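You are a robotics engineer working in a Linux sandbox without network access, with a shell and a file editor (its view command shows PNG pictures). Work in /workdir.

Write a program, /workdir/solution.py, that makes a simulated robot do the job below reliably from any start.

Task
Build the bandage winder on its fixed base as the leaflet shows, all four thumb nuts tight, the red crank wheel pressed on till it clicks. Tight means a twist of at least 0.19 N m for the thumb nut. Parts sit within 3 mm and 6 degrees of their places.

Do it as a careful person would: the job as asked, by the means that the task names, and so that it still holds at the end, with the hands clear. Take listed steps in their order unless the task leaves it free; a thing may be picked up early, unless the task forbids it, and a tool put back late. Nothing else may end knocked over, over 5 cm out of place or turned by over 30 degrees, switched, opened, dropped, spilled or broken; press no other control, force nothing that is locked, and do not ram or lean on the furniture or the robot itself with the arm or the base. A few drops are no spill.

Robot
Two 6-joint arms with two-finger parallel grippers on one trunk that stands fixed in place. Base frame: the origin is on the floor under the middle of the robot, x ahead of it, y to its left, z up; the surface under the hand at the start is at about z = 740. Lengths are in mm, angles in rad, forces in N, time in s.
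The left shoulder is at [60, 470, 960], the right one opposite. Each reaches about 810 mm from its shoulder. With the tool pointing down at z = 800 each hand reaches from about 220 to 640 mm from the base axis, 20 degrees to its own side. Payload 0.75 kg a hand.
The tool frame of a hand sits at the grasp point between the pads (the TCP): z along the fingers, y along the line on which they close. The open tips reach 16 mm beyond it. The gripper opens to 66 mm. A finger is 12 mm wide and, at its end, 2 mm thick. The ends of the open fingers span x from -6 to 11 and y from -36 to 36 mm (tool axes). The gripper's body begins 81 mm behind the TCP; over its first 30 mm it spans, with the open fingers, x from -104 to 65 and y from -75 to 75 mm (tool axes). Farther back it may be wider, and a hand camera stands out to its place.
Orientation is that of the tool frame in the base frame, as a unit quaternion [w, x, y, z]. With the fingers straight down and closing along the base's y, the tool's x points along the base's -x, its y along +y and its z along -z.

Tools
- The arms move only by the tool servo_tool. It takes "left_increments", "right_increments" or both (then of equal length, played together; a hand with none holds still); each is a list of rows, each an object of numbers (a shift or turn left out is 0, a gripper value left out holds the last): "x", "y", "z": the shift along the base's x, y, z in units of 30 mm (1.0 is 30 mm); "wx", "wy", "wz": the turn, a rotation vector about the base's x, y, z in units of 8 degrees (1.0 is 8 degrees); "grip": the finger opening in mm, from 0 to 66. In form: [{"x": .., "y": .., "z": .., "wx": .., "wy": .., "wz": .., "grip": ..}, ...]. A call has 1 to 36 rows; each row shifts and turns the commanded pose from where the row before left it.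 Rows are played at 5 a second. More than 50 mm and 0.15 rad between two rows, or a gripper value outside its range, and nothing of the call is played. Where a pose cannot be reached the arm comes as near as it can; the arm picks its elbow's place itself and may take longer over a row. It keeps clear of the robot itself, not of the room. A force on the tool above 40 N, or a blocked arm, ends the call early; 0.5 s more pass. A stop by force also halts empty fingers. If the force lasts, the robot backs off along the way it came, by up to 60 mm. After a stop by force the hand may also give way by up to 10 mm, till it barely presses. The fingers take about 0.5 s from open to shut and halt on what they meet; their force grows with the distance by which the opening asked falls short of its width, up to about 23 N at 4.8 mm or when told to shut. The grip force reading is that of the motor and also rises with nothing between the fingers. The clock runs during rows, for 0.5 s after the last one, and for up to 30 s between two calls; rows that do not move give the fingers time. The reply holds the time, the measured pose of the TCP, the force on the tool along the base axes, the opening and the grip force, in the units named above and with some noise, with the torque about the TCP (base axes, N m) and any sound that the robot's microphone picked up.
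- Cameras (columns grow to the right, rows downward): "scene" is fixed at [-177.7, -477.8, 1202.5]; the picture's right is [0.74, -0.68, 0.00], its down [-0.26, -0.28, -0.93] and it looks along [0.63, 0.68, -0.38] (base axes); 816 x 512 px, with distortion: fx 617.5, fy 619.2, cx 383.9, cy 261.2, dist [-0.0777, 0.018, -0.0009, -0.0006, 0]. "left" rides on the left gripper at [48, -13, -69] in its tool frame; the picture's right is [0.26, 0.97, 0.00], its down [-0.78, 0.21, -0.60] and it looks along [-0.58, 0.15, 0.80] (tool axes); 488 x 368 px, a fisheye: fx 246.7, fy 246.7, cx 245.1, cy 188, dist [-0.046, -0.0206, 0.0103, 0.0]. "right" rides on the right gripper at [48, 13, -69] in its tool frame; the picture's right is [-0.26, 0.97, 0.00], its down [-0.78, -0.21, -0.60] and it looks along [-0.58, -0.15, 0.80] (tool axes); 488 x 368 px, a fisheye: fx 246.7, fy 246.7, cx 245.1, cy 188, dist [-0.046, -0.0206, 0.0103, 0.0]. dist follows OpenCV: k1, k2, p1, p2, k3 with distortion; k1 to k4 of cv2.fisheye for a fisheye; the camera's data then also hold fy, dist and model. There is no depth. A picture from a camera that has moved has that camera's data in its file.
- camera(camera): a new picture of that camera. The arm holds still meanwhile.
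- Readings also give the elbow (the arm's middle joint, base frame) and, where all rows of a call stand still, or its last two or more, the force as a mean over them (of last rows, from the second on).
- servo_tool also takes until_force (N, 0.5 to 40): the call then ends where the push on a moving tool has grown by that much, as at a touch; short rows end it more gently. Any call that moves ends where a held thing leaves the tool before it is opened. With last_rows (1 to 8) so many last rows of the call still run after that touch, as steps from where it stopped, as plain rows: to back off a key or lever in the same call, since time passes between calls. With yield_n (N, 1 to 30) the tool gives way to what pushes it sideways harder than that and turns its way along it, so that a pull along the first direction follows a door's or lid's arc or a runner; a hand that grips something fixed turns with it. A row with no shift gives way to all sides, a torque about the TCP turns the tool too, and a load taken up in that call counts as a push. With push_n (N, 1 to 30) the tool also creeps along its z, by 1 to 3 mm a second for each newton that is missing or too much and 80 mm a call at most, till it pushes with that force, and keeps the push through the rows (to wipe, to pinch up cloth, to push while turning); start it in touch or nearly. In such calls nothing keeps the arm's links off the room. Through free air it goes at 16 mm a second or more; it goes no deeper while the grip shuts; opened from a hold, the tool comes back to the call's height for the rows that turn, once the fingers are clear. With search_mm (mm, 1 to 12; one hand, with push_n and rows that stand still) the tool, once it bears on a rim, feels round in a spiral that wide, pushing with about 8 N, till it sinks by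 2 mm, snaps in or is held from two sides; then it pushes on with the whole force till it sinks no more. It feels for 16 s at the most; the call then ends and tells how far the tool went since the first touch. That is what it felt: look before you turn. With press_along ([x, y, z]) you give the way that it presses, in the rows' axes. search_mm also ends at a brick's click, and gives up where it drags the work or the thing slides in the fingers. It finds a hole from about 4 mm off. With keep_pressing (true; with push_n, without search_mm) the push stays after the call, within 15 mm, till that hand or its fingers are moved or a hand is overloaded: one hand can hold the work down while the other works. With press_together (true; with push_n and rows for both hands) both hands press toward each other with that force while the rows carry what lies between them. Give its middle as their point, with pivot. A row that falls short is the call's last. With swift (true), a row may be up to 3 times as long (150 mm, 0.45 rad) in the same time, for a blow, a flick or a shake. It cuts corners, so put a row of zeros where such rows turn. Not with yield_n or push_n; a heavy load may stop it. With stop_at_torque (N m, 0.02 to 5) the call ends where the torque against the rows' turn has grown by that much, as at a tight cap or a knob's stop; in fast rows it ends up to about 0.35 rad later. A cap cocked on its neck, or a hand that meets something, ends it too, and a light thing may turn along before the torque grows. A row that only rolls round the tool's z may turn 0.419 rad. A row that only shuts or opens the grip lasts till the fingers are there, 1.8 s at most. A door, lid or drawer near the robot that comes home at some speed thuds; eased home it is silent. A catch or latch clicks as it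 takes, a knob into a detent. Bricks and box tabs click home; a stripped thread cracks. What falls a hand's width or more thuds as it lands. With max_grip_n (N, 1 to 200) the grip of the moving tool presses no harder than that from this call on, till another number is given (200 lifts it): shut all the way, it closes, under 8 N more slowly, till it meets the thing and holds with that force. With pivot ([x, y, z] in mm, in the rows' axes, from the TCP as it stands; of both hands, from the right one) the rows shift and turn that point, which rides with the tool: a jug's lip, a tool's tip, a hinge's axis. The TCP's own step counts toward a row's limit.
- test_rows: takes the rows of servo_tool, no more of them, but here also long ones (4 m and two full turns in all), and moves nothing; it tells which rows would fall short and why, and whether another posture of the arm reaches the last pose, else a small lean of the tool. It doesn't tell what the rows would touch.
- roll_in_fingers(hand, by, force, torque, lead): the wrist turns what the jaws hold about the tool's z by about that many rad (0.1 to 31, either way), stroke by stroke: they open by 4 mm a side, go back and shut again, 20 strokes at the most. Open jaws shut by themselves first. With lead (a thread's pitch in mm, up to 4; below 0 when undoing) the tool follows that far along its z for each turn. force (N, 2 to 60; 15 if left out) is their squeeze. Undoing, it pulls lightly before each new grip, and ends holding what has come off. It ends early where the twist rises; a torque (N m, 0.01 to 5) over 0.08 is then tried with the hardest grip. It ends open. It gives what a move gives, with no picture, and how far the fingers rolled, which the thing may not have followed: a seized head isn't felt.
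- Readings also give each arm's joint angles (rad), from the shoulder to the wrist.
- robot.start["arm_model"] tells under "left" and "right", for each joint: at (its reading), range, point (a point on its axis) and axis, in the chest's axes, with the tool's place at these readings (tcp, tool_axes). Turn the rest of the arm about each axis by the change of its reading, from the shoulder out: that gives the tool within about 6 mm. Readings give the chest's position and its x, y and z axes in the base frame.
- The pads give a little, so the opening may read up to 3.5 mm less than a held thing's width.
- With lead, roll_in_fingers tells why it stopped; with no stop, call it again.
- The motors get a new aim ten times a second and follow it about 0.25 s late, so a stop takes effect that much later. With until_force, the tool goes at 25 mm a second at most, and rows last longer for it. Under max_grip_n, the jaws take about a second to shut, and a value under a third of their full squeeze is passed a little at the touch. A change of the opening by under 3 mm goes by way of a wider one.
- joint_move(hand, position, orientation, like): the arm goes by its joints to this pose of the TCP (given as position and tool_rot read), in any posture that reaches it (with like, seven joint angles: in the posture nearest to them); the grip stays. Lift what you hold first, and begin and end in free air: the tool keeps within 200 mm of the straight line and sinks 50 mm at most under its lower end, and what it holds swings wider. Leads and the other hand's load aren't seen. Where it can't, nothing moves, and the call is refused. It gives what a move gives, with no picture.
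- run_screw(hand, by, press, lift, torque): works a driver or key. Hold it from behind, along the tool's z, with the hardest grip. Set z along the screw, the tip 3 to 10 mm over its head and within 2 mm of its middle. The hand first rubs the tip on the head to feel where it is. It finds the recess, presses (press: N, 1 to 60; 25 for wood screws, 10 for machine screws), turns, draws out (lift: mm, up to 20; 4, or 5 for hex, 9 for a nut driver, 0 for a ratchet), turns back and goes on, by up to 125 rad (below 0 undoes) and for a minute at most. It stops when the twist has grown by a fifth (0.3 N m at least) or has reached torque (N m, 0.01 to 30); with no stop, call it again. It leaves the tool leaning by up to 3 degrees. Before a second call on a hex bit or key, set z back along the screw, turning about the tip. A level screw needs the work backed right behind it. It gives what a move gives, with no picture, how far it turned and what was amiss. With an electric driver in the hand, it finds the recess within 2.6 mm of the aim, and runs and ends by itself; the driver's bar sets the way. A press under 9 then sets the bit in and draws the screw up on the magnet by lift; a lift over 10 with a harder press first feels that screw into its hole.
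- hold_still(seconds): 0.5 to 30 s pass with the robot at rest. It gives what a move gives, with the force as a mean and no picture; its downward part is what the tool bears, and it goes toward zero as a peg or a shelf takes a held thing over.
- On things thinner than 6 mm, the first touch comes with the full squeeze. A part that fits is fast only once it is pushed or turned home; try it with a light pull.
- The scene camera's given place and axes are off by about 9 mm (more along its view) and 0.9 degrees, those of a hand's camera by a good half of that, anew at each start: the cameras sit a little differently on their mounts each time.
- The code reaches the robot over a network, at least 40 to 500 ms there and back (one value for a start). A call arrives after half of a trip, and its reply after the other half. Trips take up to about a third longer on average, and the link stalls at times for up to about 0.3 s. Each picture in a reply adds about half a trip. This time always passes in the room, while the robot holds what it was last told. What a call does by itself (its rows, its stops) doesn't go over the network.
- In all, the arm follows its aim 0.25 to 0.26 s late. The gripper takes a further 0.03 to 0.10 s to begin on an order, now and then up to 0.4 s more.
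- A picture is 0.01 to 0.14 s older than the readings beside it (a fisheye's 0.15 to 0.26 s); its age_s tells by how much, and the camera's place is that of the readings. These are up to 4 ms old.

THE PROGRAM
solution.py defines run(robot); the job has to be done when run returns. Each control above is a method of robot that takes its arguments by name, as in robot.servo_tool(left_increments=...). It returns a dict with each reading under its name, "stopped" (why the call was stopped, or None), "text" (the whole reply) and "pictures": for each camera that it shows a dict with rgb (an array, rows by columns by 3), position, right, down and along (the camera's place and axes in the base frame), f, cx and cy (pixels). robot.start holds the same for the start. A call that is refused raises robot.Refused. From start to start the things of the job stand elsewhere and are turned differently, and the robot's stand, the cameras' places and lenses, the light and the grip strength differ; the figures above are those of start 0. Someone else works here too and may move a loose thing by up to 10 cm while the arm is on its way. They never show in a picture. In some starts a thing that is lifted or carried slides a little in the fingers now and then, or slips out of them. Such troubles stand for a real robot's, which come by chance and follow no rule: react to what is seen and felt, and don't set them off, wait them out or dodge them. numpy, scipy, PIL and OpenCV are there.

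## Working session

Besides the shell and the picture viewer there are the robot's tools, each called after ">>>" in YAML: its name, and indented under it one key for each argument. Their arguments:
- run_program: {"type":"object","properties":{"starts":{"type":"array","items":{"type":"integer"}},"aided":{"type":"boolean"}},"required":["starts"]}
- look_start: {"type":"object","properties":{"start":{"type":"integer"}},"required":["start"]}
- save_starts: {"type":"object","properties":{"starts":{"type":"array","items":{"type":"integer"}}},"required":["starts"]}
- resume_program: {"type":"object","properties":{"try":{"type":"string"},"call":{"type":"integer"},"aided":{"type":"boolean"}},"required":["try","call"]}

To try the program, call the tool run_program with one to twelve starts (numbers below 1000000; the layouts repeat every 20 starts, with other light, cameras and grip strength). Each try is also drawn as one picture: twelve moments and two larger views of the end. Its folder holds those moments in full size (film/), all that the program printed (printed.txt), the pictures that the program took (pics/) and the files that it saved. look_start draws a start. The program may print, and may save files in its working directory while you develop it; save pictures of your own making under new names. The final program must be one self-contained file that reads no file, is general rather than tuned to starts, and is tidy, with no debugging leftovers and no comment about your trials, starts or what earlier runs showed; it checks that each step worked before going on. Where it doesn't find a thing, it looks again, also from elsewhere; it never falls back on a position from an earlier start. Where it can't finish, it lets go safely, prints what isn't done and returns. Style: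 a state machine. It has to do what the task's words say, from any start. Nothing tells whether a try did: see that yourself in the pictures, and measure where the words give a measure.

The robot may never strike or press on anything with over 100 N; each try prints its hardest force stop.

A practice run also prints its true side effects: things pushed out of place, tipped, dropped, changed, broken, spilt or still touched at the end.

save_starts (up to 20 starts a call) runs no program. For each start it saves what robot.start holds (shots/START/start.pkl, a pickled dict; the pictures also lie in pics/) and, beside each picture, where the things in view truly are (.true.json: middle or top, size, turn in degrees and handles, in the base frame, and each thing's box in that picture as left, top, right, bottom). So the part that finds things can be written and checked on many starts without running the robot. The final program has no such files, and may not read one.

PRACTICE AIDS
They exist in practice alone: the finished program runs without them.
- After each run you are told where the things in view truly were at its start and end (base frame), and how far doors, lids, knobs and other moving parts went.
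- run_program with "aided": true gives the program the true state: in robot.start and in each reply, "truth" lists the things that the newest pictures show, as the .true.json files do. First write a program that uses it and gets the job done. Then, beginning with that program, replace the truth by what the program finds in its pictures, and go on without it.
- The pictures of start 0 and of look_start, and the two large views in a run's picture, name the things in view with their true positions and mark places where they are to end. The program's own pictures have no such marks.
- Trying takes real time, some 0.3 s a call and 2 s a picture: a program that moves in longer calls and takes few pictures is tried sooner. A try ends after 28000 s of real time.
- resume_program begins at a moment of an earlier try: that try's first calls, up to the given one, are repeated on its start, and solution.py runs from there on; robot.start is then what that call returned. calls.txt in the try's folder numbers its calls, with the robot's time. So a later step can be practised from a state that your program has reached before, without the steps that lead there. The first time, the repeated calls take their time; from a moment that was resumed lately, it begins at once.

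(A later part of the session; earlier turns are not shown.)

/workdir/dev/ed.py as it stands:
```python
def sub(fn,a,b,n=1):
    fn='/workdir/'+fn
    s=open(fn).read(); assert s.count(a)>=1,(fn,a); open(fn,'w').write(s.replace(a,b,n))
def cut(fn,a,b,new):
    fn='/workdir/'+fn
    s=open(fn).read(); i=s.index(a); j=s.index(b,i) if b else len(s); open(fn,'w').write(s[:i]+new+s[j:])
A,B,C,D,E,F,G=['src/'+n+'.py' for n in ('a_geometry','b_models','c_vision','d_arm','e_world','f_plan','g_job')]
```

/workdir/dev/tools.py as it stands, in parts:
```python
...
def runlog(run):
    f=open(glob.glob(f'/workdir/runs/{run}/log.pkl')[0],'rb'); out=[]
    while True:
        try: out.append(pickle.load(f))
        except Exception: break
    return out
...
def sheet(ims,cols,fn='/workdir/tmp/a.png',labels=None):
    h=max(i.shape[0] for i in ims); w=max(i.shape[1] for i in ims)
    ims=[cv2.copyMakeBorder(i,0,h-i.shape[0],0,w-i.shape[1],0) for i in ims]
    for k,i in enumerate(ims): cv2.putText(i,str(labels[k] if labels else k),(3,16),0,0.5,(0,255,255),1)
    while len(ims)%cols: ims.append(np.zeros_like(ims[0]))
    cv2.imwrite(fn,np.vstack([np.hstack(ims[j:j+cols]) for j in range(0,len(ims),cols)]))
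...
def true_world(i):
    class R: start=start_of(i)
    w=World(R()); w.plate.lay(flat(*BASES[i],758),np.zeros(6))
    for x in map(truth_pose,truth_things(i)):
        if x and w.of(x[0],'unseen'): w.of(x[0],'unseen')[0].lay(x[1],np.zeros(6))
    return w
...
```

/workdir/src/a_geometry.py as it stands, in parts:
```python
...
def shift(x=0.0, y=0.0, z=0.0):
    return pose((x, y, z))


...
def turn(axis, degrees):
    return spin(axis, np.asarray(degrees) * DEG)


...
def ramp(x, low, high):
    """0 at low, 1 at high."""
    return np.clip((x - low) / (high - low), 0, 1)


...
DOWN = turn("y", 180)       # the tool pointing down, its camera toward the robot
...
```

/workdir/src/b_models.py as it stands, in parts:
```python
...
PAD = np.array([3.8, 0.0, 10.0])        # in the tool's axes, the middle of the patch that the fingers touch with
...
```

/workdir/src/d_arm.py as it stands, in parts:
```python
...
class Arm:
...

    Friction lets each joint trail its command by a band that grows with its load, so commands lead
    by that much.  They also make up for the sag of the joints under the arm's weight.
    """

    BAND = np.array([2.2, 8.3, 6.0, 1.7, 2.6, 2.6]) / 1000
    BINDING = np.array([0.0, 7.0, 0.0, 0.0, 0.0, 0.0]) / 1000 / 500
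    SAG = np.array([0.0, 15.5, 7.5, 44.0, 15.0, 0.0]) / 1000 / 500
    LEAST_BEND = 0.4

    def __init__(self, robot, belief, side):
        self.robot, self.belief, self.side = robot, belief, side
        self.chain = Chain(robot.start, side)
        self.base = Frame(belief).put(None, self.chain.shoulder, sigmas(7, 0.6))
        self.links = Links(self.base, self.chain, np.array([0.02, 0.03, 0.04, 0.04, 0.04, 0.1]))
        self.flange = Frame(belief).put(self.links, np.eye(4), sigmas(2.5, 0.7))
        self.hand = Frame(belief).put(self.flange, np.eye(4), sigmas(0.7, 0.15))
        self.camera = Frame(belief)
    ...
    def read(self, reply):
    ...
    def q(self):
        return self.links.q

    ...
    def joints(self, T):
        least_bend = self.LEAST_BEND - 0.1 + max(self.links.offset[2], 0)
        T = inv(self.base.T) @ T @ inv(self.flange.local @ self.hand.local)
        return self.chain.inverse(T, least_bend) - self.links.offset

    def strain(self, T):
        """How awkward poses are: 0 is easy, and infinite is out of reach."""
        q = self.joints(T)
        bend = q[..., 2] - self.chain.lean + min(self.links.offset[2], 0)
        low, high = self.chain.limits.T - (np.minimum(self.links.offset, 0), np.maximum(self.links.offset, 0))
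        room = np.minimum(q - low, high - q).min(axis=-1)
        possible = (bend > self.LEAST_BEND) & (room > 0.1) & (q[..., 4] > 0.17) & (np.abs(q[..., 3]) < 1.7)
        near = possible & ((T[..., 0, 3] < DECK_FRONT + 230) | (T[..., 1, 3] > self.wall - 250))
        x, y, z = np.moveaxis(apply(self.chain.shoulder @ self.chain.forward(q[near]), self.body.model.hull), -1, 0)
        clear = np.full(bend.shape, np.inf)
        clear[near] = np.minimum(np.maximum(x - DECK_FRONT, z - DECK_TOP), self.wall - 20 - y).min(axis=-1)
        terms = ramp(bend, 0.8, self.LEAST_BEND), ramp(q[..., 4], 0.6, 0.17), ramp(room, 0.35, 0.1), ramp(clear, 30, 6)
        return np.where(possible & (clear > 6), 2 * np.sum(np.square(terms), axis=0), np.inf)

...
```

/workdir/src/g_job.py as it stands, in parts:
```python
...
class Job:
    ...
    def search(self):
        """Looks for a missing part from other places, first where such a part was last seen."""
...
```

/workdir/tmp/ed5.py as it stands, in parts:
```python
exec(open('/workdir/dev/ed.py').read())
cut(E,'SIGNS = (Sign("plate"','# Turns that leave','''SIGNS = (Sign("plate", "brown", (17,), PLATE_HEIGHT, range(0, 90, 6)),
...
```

```bash
cd /workdir && cat > tmp/e1.py <<'EOF'
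exec(open('/workdir/dev/ed.py').read())
sub(D,'''        room = np.minimum(q - low, high - q).min(axis=-1)
        possible = (bend > self.LEAST_BEND) & (room > 0.1) &''','''        room = np.min(np.minimum(q - low, high - q) - self.RESERVE, axis=-1)
        possible = (bend > self.LEAST_BEND) & (room > 0) &''')
sub(D,"ramp(room, 0.35, 0.1)","ramp(room, 0.26, 0)")
sub(D,"    LEAST_BEND = 0.4\n","    RESERVE = np.array([0.04, 0.04, 0.04, 0.04, 0.04, 0.13])       # kept from the ends of the joints' ranges\n    LEAST_BEND = 0.4\n")
EOF
python tmp/e1.py; export OMP_NUM_THREADS=1; (python tmp/w3.py 2 7 8 12 > tmp/w3a.txt &  python tmp/w3.py 13 14 16 18 > tmp/w3b.txt; wait); cat tmp/w3a.txt tmp/w3b.txt | sed 's/inf/-/g'; python - <<'EOF'
exec(open('/workdir/dev/tools.py').read())
w=true_world(14); c=w.right.chain; print(c.upper,c.fore,c.hand,c.lean,c.limits.T)
for r in (560,600,640,680,700,720,740,760):
    out=[]
    for tilt in (0,20,35,45,55,65):
        T=shift(60+r,-470,749)@turn('y',-tilt)@DOWN@shift(*-PAD); q=w.right.joints(T); out.append(f'{tilt}: q1 {q[1]:.2f} bend {q[2]-c.lean:.2f} w {q[4]:.2f}')
    print(r,' | '.join(out))
EOF
```

```text
2 bearing [667. 287.] -85 
   start L0: - 3.0 1.9 1.2 1.1 | L10: 2.3 2.9 1.8 1.5 1.1 | L15: 2.1 2.2 3.1 1.8 1.3 | L20: 3.8 4.1 6.0 2.4 1.6 | L28: - - - 3.9 2.6 
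   later L0: - 3.0 1.9 1.2 1.1 | L10: 2.3 2.9 1.8 1.5 1.1 | L15: 2.1 2.2 3.1 1.8 1.3 | L20: 3.8 4.1 6.0 2.4 1.6 | L28: - - - 3.9 2.6
2 nut [631. -32.] -146 
   start L0: 4.6 | L10: 4.6 | L15: 4.7 | L20: 5.0 | L28: 5.5 
   later L0: 4.6 | L10: 4.7 | L15: 4.6 | L20: 4.9 | L28: 5.3
7 bar [589.  -2.] -175 
   start L0: 4.5 3.2 3.8 4.7 3.7 | L10: 5.1 5.0 4.1 4.4 2.5 | L15: - 5.4 4.3 3.7 2.4 | L20: - 4.7 - 4.3 4.2 | L28: 6.7 - - - - 
   later L0: - - 2.7 2.5 2.3 | L10: 3.5 2.5 2.4 2.5 2.2 | L15: 2.7 2.7 2.5 2.7 2.4 | L20: 2.7 3.0 2.8 3.0 3.0 | L28: 3.0 2.9 3.4 4.1 3.1
8 bar [687. 126.] 93 
   start L0: - - 4.8 3.8 - | L10: - 5.6 3.4 4.5 - | L15: - 4.3 3.2 - - | L20: 8.5 3.5 3.3 - 7.2 | L28: 3.7 3.7 4.6 4.7 4.2 
   later L0: - - 4.8 3.8 - | L10: - 5.6 3.4 5.5 - | L15: - 4.3 3.4 - - | L20: 8.5 3.5 4.0 - - | L28: 3.7 3.7 6.1 7.5 -
12 bearing [687. 153.] 84 
   start L0: - - - - - | L10: - - - - - | L15: - - - - 6.5 | L20: - - - - 5.7 | L28: - 6.7 - 8.1 4.8 
   later L0: - - - - - | L10: - - - - - | L15: - - - - - | L20: - - - - - | L28: - - - 8.1 -
13 nut [628.  80.] 144 
   start L0: 3.1 | L10: 3.2 | L15: 3.7 | L20: 3.3 | L28: 3.7 
   later L0: - | L10: - | L15: 6.4 | L20: 5.3 | L28: -
14 bar [ 644. -262.] 104 
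   start L0: - - 1.4 0.7 0.5 | L10: 2.3 1.1 0.6 0.6 0.6 | L15: 0.8 0.7 0.6 0.6 0.7 | L20: 0.8 0.8 0.8 0.8 0.9 | L28: 1.3 1.3 1.3 1.4 1.6 
   later L0: - - 1.4 0.7 0.5 | L10: 2.3 1.1 0.6 0.6 0.6 | L15: 0.8 0.7 0.6 0.6 0.7 | L20: 0.8 0.8 0.8 0.8 0.9 | L28: 1.3 1.3 1.3 1.4 1.6
14 bar [659. -92.] 134 
   start L0: - - - - 4.8 | L10: - - - 7.1 4.2 | L15: - - - 4.2 4.4 | L20: - - - 4.6 4.7 | L28: - - 5.2 4.7 - 
   later L0: - - - - 3.5 | L10: - - - 4.3 3.3 | L15: - - - 3.7 3.3 | L20: - - - 3.6 3.6 | L28: - - 4.0 3.9 4.4
16 bar [577.  36.] -108 
   start L0: - - 3.6 1.9 2.0 | L10: - 5.0 2.4 2.0 2.4 | L15: 6.3 3.2 2.0 2.6 2.6 | L20: 4.7 2.5 2.0 3.4 2.8 | L28: 2.8 2.8 3.5 3.4 2.5 
   later L0: - - 3.6 2.9 3.3 | L10: - - 2.4 3.4 3.1 | L15: 6.0 3.7 2.5 6.0 2.8 | L20: 7.2 4.5 4.3 3.9 2.5 | L28: 6.9 4.4 3.9 3.6 2.9
18 nut [577.  41.] -57 
   start None 
   later L0: 5.6 | L10: 2.7 | L15: 3.6 | L20: 3.0 | L28: 3.2
305.9017162423251 299.9785492331077 199.71467146907358 0.1959862634734606 [[-3.05 -1.82  0.03 -3.05 -1.83 -3.05]
 [ 3.05  1.22  3.11  3.05  2.2   3.05]]
560 0: q1 1.01 bend 0.75 w 1.19 | 20: q1 0.78 bend 1.25 w 0.57 | 35: q1 0.72 bend 1.49 w 0.12 | 45: q1 0.72 bend 1.62 w 0.18 | 55: q1 0.76 bend 1.70 w 0.47 | 65: q1 0.82 bend 1.74 w 0.76
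600 0: q1 1.23 bend 0.30 w 1.42 | 20: q1 0.90 bend 1.00 w 0.69 | 35: q1 0.81 bend 1.29 w 0.23 | 45: q1 0.80 bend 1.43 w 0.07 | 55: q1 0.82 bend 1.52 w 0.36 | 65: q1 0.88 bend 1.57 w 0.64
640 0: q1 1.23 bend 0.30 w 1.42 | 20: q1 1.06 bend 0.67 w 0.86 | 35: q1 0.93 bend 1.05 w 0.36 | 45: q1 0.90 bend 1.21 w 0.05 | 55: q1 0.91 bend 1.32 w 0.24 | 65: q1 0.95 bend 1.38 w 0.52
680 0: q1 1.23 bend 0.30 w 1.42 | 20: q1 1.25 bend 0.30 w 1.05 | 35: q1 1.07 bend 0.75 w 0.52 | 45: q1 1.01 bend 0.96 w 0.19 | 55: q1 1.00 bend 1.09 w 0.11 | 65: q1 1.04 bend 1.17 w 0.39
700 0: q1 1.23 bend 0.30 w 1.42 | 20: q1 1.25 bend 0.30 w 1.05 | 35: q1 1.17 bend 0.54 w 0.62 | 45: q1 1.09 bend 0.80 w 0.27 | 55: q1 1.06 bend 0.96 w 0.04 | 65: q1 1.09 bend 1.04 w 0.32
720 0: q1 1.23 bend 0.30 w 1.42 | 20: q1 1.25 bend 0.30 w 1.05 | 35: q1 1.29 bend 0.30 w 0.75 | 45: q1 1.17 bend 0.61 w 0.37 | 55: q1 1.13 bend 0.81 w 0.05 | 65: q1 1.15 bend 0.91 w 0.24
740 0: q1 1.23 bend 0.30 w 1.42 | 20: q1 1.25 bend 0.30 w 1.05 | 35: q1 1.29 bend 0.30 w 0.75 | 45: q1 1.31 bend 0.33 w 0.52 | 55: q1 1.22 bend 0.62 w 0.15 | 65: q1 1.22 bend 0.75 w 0.15
760 0: q1 1.23 bend 0.30 w 1.42 | 20: q1 1.24 bend 0.30 w 1.05 | 35: q1 1.28 bend 0.30 w 0.75 | 45: q1 1.32 bend 0.30 w 0.54 | 55: q1 1.35 bend 0.35 w 0.29 | 65: q1 1.31 bend 0.54 w 0.04
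```

```bash
cd /workdir && cat > tmp/sl2.py <<'EOF'
exec(open('/workdir/dev/tools.py').read())
ims=[];lab=[]
for run,n,kind in (('016_start18',75,'cheek'),('016_start18',104,'cheek'),('016_start8',113,'cheek'),('017_start6',32,'cheek'),('018_start11',305,'bar'),('018_start8',31,'cheek'),('018_start9',198,'bearing'),('019_start28',32,'cheek')):
    log=runlog(run); base=log[0][1].get('base',0)
    for m in range(n-base,min(len(log),n-base+12)):
        name,k,o=log[m]
        if name=='camera':
            print(run,n,m+base,[(t['centre'],t['size'],t.get('yaw'),{a:b for a,b in t.items() if a not in('centre','size','yaw','name','box')}) for t in o.get('truth',[]) if kind in t['name']])
            ims.append(np.ascontiguousarray(o['pictures'][k['camera']]['rgb'][:,:,::-1])); lab.append(f'{run} {m+base}'); break
sheet(ims,4,labels=lab)
EOF
OMP_NUM_THREADS=1 python tmp/sl2.py
```

```text
016_start18 75 78 [([589.0, -134.0, 768.0], [16.0, 166.0, 56.0], 177.0, {'tilt': 0, 'foot_top_z': [740.0, 796.0]}), ([440.0, 140.0, 786.0], [16.0, 166.0, 56.0], -90.0, {'tilt': 0, 'foot_top_z': [758.0, 814.0]})]
016_start8 113 116 [([540.0, 141.0, 786.0], [16.0, 166.0, 56.0], -90.0, {'tilt': 0, 'foot_top_z': [758.0, 814.0]}), ([600.0, -163.0, 768.0], [16.0, 166.0, 56.0], -104.0, {'tilt': 0, 'foot_top_z': [740.0, 796.0]})]
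018_start11 305 308 [([491.0, 190.0, 820.0], [16.0, 166.0, 12.0], 90.0, {'tilt': 0, 'foot_top_z': [814.0, 826.0]}), ([353.0, -42.0, 746.0], [16.0, 166.0, 12.0], 59.0, {'tilt': 0, 'foot_top_z': [740.0, 752.0]})]
018_start8 31 34 [([512.0, -112.0, 748.0], [16.0, 166.0, 56.0], 66.0, {'tilt': 90, 'foot_top_z': [740.0, 756.0]}), ([605.0, -165.0, 768.0], [16.0, 166.0, 56.0], -100.0, {'tilt': 0, 'foot_top_z': [740.0, 796.0]})]
018_start9 198 201 [([356.0, 3.0, 750.0], [23.0, 32.0, 20.0], -25.0, {'tilt': 0, 'foot_top_z': [740.0, 759.0]}), ([528.0, 140.0, 804.0], [23.0, 32.0, 20.0], -90.0, {'tilt': 0, 'foot_top_z': [794.0, 813.0]})]
019_start28 32 35 [([506.0, -88.0, 768.0], [16.0, 166.0, 56.0], -77.0, {'tilt': 0, 'foot_top_z': [740.0, 796.0]}), ([604.0, -161.0, 768.0], [16.0, 166.0, 56.0], -104.0, {'tilt': 0, 'foot_top_z': [740.0, 796.0]})]
```

View /workdir/tmp/a.png

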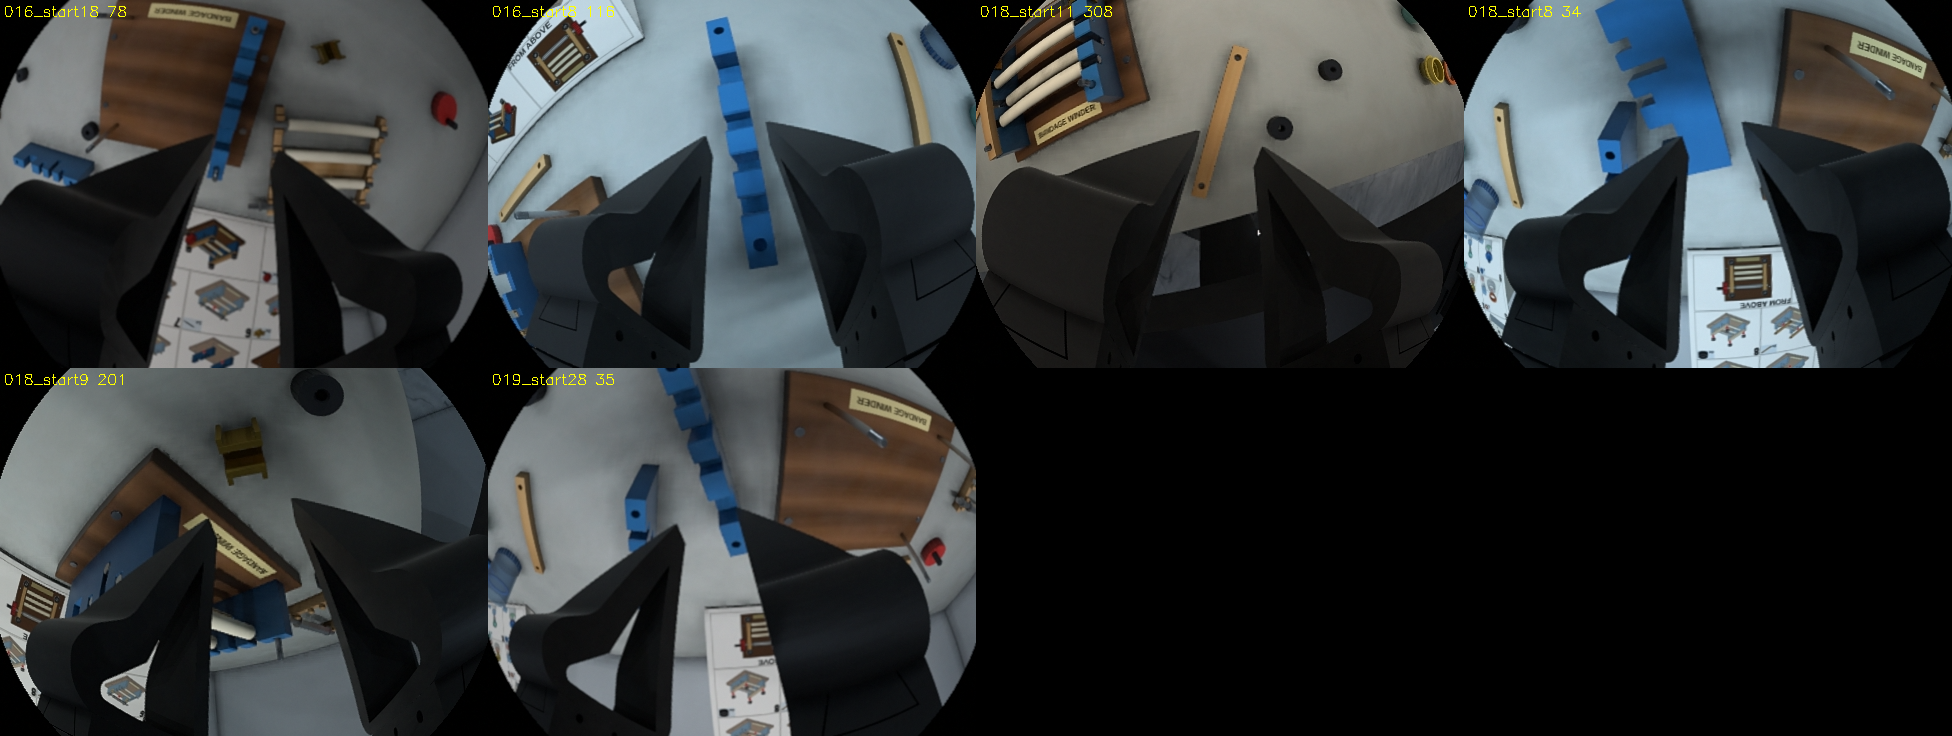

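```bash
cd /workdir && cat > tmp/tw.py <<'EOF'
import glob,re,numpy as np
rises=[];seqs=[]
for f in sorted(glob.glob('runs/019_*/notes.txt')):
    strokes=[];cur=[]
    def flush():
        global strokes
        if not strokes: return
        first=next((i for i,s in enumerate(strokes) if s[1]),len(strokes))
        steps=[(i,k,w) for i,s in enumerate(strokes[:first+1]) for k,w in enumerate(s[0])]
        for i,k,w in steps[:-7]:
            if k: rises.append((w[0]-min(x[0] for x in strokes[i][0][:k]),w[1],f[9:16]))
        seqs.append(f[9:16]+' '+' | '.join(' '.join(f'{w[0]:.1f}' for w in s[0][-9:])+('*' if s[1] else '') for s in strokes[first:]))
        strokes=[]
    for l in open(f):
        m=re.search(r'step \S+ (\S+) \[(.*)\]',l)
        if m: cur.append((float(m[1]),float(m[2].split()[2])))
        elif ' stroke ' in l: strokes.append((cur,'True' in l)); cur=[]
        elif 'STATE choose' in l: flush(); cur=[]
    flush()
r=np.array([x[0] for x in rises]); print(len(r),np.histogram(r,np.arange(-.05,1,.1))[0]); print([x for x in rises if x[0]>.35])
for s in seqs: print(s[:200])
EOF
python tmp/tw.py
```

```text
2800 [2272  137   52   79   29   12    1    0    0    0]
[(0.5, 0.06, 'start32'), (0.5, 0.01, 'start32'), (0.5, 0.1, 'start32'), (0.5, 0.06, 'start32'), (0.5, 0.08, 'start32'), (0.5, 0.04, 'start32'), (0.5, 0.08, 'start32'), (0.5, 0.06, 'start32'), (0.5, 0.07, 'start32'), (0.5, 0.01, 'start32'), (0.40000000000000213, 0.0, 'start32'), (0.40000000000000213, 0.06, 'start32'), (0.40000000000000213, 0.1, 'start32'), (0.40000000000000213, 0.04, 'start32'), (0.40000000000000213, 0.06, 'start32'), (0.40000000000000213, 0.08, 'start33'), (0.40000000000000213, 0.05, 'start33'), (0.40000000000000213, 0.01, 'start33'), (0.6000000000000014, 0.42, 'start33'), (0.5, 0.09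, 'start36'), (0.5, 0.08, 'start36'), (0.3999999999999986, 0.05, 'start36'), (0.3999999999999986, 0.0, 'start38'), (0.3999999999999986, 0.08, 'start38'), (0.3999999999999986, 0.03, 'start38'), (0.3999999999999986, -0.01, 'start38'), (0.3999999999999986, 0.04, 'start38'), (0.3999999999999986, 0.03, 'start38'), (0.3999999999999986, 0.04, 'start38'), (0.3999999999999986, 0.02, 'start39'), (0.3999999999999986, 0.07, 'start39'), (0.3999999999999986, 0.03, 'start39'), (0.3999999999999986, 0.07, 'start39'), (0.3999999999999986, 0.02, 'start39'), (0.3999999999999986, 0.05, 'start39'), (0.3999999999999986, 0.02, 'start39'), (0.3999999999999986, 0.05, 'start39'), (0.3999999999999986, 0.02, 'start39'), (0.3999999999999986, 0.07, 'start39'), (0.3999999999999986, 0.07, 'start39'), (0.3999999999999986, 0.05, 'start39'), (0.3999999999999986, 0.04, 'start39')]
start28 22.3 22.5 23.5* | 23.4 22.3 23.5* | 23.7 22.3 23.3*
start28 22.7 22.7 22.6 22.6 22.6 22.6 22.5 23.1 23.8* | 23.7 23.8 22.9 23.0 23.8* | 23.5 23.6 23.1 22.6 23.7*
start28 22.9 22.9 22.9 23.7* | 23.9 22.8 22.3 23.4* | 24.2*
start28 22.6 22.6 22.6 22.6 22.6 22.6 22.6 22.6 23.8* | 24.2 23.4 22.5 23.8* | 24.2 23.3 22.5 23.7*
start29 23.7 23.0 22.3 22.9 23.2* | 23.5* | 23.2*
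start29 22.2 22.3 22.2 24.0* | 23.7 22.5 22.5 23.4* | 24.1 22.9 22.3 23.4*
start29 23.4 23.4 22.6 22.5 22.1 22.4 22.8 23.9* | 24.0 23.0 22.3 23.4* | 23.7 22.7 22.3 23.8*
start29 24.0 24.0 24.0 24.0 23.5 22.3 22.2 22.8 23.7* | 22.3 23.6* | 22.5 23.7*
start30 22.2 22.2 22.3 23.0* | 23.9 23.6 22.6 22.6 23.9* | 23.9 23.6 22.4 22.8 23.7*
start30 22.1 22.1 22.1 22.1 22.1 22.2 22.2 22.6 23.7* | 23.9* | 23.8*
start30 22.3 22.3 22.3 22.3 22.3 22.0 22.3 22.7 23.6* | 23.7 22.6 22.7 23.7* | 23.7 22.5 22.7 23.5*
start30 22.6 22.6 22.6 22.6 22.6 22.6 22.6 23.0 23.9* | 23.7 23.3 22.4 23.5* | 23.5 23.2 22.5 23.3*
start31 22.2 22.3 22.2 23.5* | 24.0 23.1 22.6 23.5* | 24.1 23.3 22.4 23.4*
start31 23.2 22.4 22.5 23.0 23.8* | 24.0* | 23.8*
start31 23.9 23.9 23.0 22.3 22.3 22.2 23.2* | 24.0 22.8 22.9 23.6* | 23.9 22.8 22.8 24.0*
start31 22.5 22.5 22.5 22.5 22.5 22.5 22.5 23.0 23.8* | 23.7 22.3 23.0 23.9* | 23.4 22.5 21.9 21.7 20.8 19.4 16.7 13.5 24.2* | 24.0 22.9 22.3 23.5* | 23.7 23.1 22.1 23.3*
start32 22.1 22.1 22.1 22.8 23.6* | 23.9 23.5 22.3 22.6 23.7* | 23.7 23.3 22.2 22.6 23.9*
start32 22.0 23.5* | 22.3 23.4* | 22.3 23.3*
start32 23.7 23.3 22.2 22.4 23.1* | 22.7 23.9* | 22.9 23.6*
start32 23.5 23.5 23.5 23.5 23.5 23.6 22.5 21.8 22.9* | 23.8 22.5 22.9 24.0* | 23.8 22.6 22.3 23.7*
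start33 22.8 22.6 22.7 23.3 23.6* | 23.9 23.5 22.1 23.1* | 23.9 23.4 22.1 23.4*
start33 22.9 22.2 22.4 23.1* | 23.7* | 23.8 23.8 22.2 23.1*
start33 21.9 22.6* | 24.0 24.0 24.0 24.0 | 24.0 24.0 24.0 24.0 | 24.1 24.1 24.1 24.1 | 23.9 23.9 23.9 23.9 | 23.7 23.7 23.7 23.7 | 23.5 23.5 23.5 23.3 | 23.0 22.7 22.4 22.4 | 22.4 22.4 22.4 22.4 | 22.
start35 22.4 22.8 23.4* | 22.3 23.1* | 22.5 22.7 23.7*
start35 22.2 22.2 22.2 22.2 22.2 22.2 22.2 22.3 23.1* | 24.1* | 23.5 23.6 22.4 23.0 23.8*
start35 22.3 22.2 22.9 23.8* | 23.4 22.2 22.8 23.9* | 23.6 22.2 22.7 24.0*
start35 22.3 22.3 22.3 22.3 22.3 22.3 22.3 22.4 23.6* | 23.4 22.2 23.6* | 22.9 22.2 23.3*
start36 22.4 22.7 23.6* | 22.7 22.7 23.3 23.2 22.6 22.6 24.0* | 22.6 22.6 23.6* | 22.5 22.5 23.4*
start36 23.6 23.6 23.6 23.6 23.7 22.4 22.5 23.0 23.8* | 22.8 24.0* | 22.9 23.6*
start36 23.7 23.7 23.7 23.7 23.8 22.7 22.5 22.8 23.6* | 22.4 23.2* | 22.4 23.5*
start36 24.1 24.1 24.1 24.1 24.2 23.4 22.4 22.5 23.4* | 23.0 23.9* | 22.8 24.2*
start37 
start38 22.4 22.7 23.6* | 22.7 22.7 23.5* | 22.9 22.6 23.4*
start38 22.4 22.4 22.4 22.3 22.3 22.3 22.4 22.4 23.7* | 23.7 22.7 23.0 23.6* | 23.8 22.8 22.6 23.6*
start38 23.9 23.9 23.9 23.9 23.9 23.0 22.3 22.4 23.3* | 22.2 23.4* | 22.6 23.3 24.1*
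start38 22.7 22.7 22.7 22.7 22.7 22.6 22.6 22.7 23.2* | 23.9 23.3 22.3 23.0 23.6* | 23.7 23.8*
start39 23.5 23.1 22.7 22.5 22.4 22.3 23.3* | 23.9 22.5 22.9 23.9* | 23.9 23.0 23.0 24.0*
start39 22.4 22.4 22.4 22.4 22.4 22.4 22.4 22.8 23.6* | 23.9 23.4 22.3 23.5* | 23.7 23.2 22.5 23.6*
start39 22.2 22.2 22.2 22.2 22.2 22.2 22.2 22.5 24.0* | 23.9 22.9 22.9 23.8* | 24.0 23.0 22.6 23.4*
start39 23.9 23.9 23.9 24.1 23.9 23.1 22.4 22.5 23.7* | 22.4 23.5* | 22.3 23.5*
```

```bash
cd /workdir && grep -h -B3 "TROUBLE the .* is not where it was" runs/019_*/notes.txt runs/018_*/notes.txt | grep -v "^--" | grep -v TROUBLE | cut -c1-150 | grep "seen\|near\|identify" | head -70
```

```text
[821] identify nut [0.95] 0.95 [ 430. -267.] 1.0 1.0
[821]   seen loose [-0.1   0.07  0.    0.    0.   -0.72]
[823]   near 0.0 [0.1  0.7  0.09 0.1  0.01 0.16]
[801] identify nut [0.8] 0.8 [291. -10.] 1.0 0.91
[801]   seen loose [-0.01  0.09  0.    0.    0.   -0.21]
[803]   near 0.0 [-0.93  0.33 -2.19  0.14  0.25  0.11]
[293] identify bar [0.86] 0.86 [320. -40.] 0.99 0.84
[293]   seen loose [-0.06  0.38  0.    0.    0.    0.04]
[295]   near 0.0 [-1.12  1.67 -3.22  0.73  0.16 -0.08]
[494] identify nut [0.85] 0.85 [302. -65.] 1.0 0.97
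[494]   seen loose [ 0.3   0.68  0.    0.    0.   -0.78]
[496]   near 0.0 [ 0.12 -1.37  1.43 -0.24 -0.02  0.27]
[245] identify bar [0.0] 0.0 [ 645. -270.] 0.72 0.82
[245]   seen unseen [-0.15 -0.02  0.    0.    0.   -0.02]
[172] identify bearing [0.4, 0.2, 0.07, 0.16, 0.09, 0.12] 0.4 [328. 127.] 1.0 0.63
[172]   seen loose [-0.08 -0.01  0.    0.    0.   -0.45]
[174]   near 0.0 [ 1.22 -0.06  0.69  0.16 -0.02  0.  ]
[209] identify spindle [0.26] 0.26 [470. 383.] 0.83 0.66
[209] identify spindle [0.1, 0.0, 0.0, 0.0] 0.1 [391. 379.] 0.71 0.17
[209]   seen unseen [-40.12  -1.96   0.     0.     0.     1.31]
[802] identify nut [0.01] 0.01 [256.  -4.] 1.0 -0.83
[802] identify nut [0.21] 0.21 [232.  11.] 1.0 -0.57
[802]   seen unseen [-62.12  20.37   0.1    0.     0.    -0.11]
[849] identify nut [0.01] 0.01 [256.  -4.] 1.0 -0.77
[849] identify nut [0.25] 0.25 [231.   9.] 1.0 -0.57
[849]   seen unseen [-61.98  19.08   0.     0.     0.    -0.35]
[899] identify nut [0.01] 0.01 [256.  -4.] 1.0 -0.83
[899] identify nut [0.23] 0.23 [230.  15.] 1.0 -0.52
[899]   seen unseen [-62.26  22.66   0.     0.     0.     0.1 ]
[951] identify nut [0.01] 0.01 [256.  -6.] 1.0 -0.81
[951] identify nut [0.26] 0.26 [231.   9.] 1.0 -0.54
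[951]   seen unseen [-61.96  19.04   0.     0.     0.    -0.25]
[1005] identify nut [0.07] 0.07 [239. -20.] 0.98 -0.77
[1005] identify nut [0.29] 0.29 [232.   9.] 1.0 -0.61
[1005]   seen unseen [-62.08  18.7    0.     0.     0.     0.24]
[518] identify nut [0.81] 0.81 [ 341. -193.] 1.0 0.11
[518]   seen unseen [-0.23  0.13  0.    0.    0.   -1.53]
[640] identify nut [0.9] 0.9 [ 378. -177.] 1.0 0.57
[640]   seen loose [ 0.16  0.06  0.    0.    0.   -0.8 ]
[642]   near 0.0 [-0.08  1.19  0.7   0.52 -0.05  0.2 ]
[918] identify nut [0.01] 0.01 [262.  -8.] 1.0 -0.39
[918] identify nut [0.21] 0.21 [226.   6.] 0.78 -0.05
[918]   seen unseen [-66.05  13.04   0.1    0.     0.     0.03]
[971] identify nut [0.0] 0.0 [264.  -8.] 1.0 -0.53
[971] identify nut [0.25] 0.25 [225.  10.] 0.71 -0.05
[971]   seen unseen [-65.83  17.24   0.     0.     0.     0.03]
[1020] identify nut [0.0] 0.0 [261.  -6.] 1.0 -0.39
[1020] identify nut [0.24] 0.24 [225.   6.] 0.71 0.09
[1020]   seen unseen [-66.    13.6    0.     0.     0.    -0.12]
[1073] identify nut [0.0] 0.0 [262.  -8.] 1.0 -0.41
[1073] identify nut [0.17] 0.17 [226.   5.] 0.75 -0.02
[1073]   seen unseen [-66.16  13.53   0.     0.     0.     0.01]
[1128] identify nut [0.01] 0.01 [260.  -7.] 1.0 -0.37
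[1128] identify nut [0.2] 0.2 [226.   8.] 0.75 -0.07
[1128]   seen unseen [-66.28  14.86   0.     0.     0.     0.12]
[52] identify cheek [0.14, 0.2] 0.2 [ 672. -306.] 0.85 0.56
[52]   seen unseen [63.93  9.43  0.    0.    0.    1.52]
[89] identify cheek [0.16, 0.08] 0.16 [ 670. -306.] 0.8 0.64
[89]   seen unseen [64.63  9.23  0.    0.    0.    1.56]
[128] identify cheek [0.23, 0.26] 0.26 [ 667. -306.] 0.79 0.58
[128]   seen unseen [62.52  9.22  0.    0.    0.    1.56]
[165] identify cheek [0.41, 0.25] 0.41 [ 681. -304.] 0.87 0.62
[165]   seen unseen [74.54 11.17  0.    0.    0.    1.56]
[204] identify cheek [0.24, 0.24] 0.24 [ 667. -306.] 0.79 0.58
[204]   seen unseen [62.56  9.13  0.    0.    0.    1.57]
[902] STATE pick near right nut 2126 421
[904] identify nut [0.88] 0.88 [ 329. -292.] 1.0 0.29
[904]   seen unseen [-0.05  0.05  0.    0.    0.   -0.41]
[1196] STATE pick near left nut 2759 514
[1198] identify nut [0.87] 0.87 [ 329. -292.] 1.0 0.29
```

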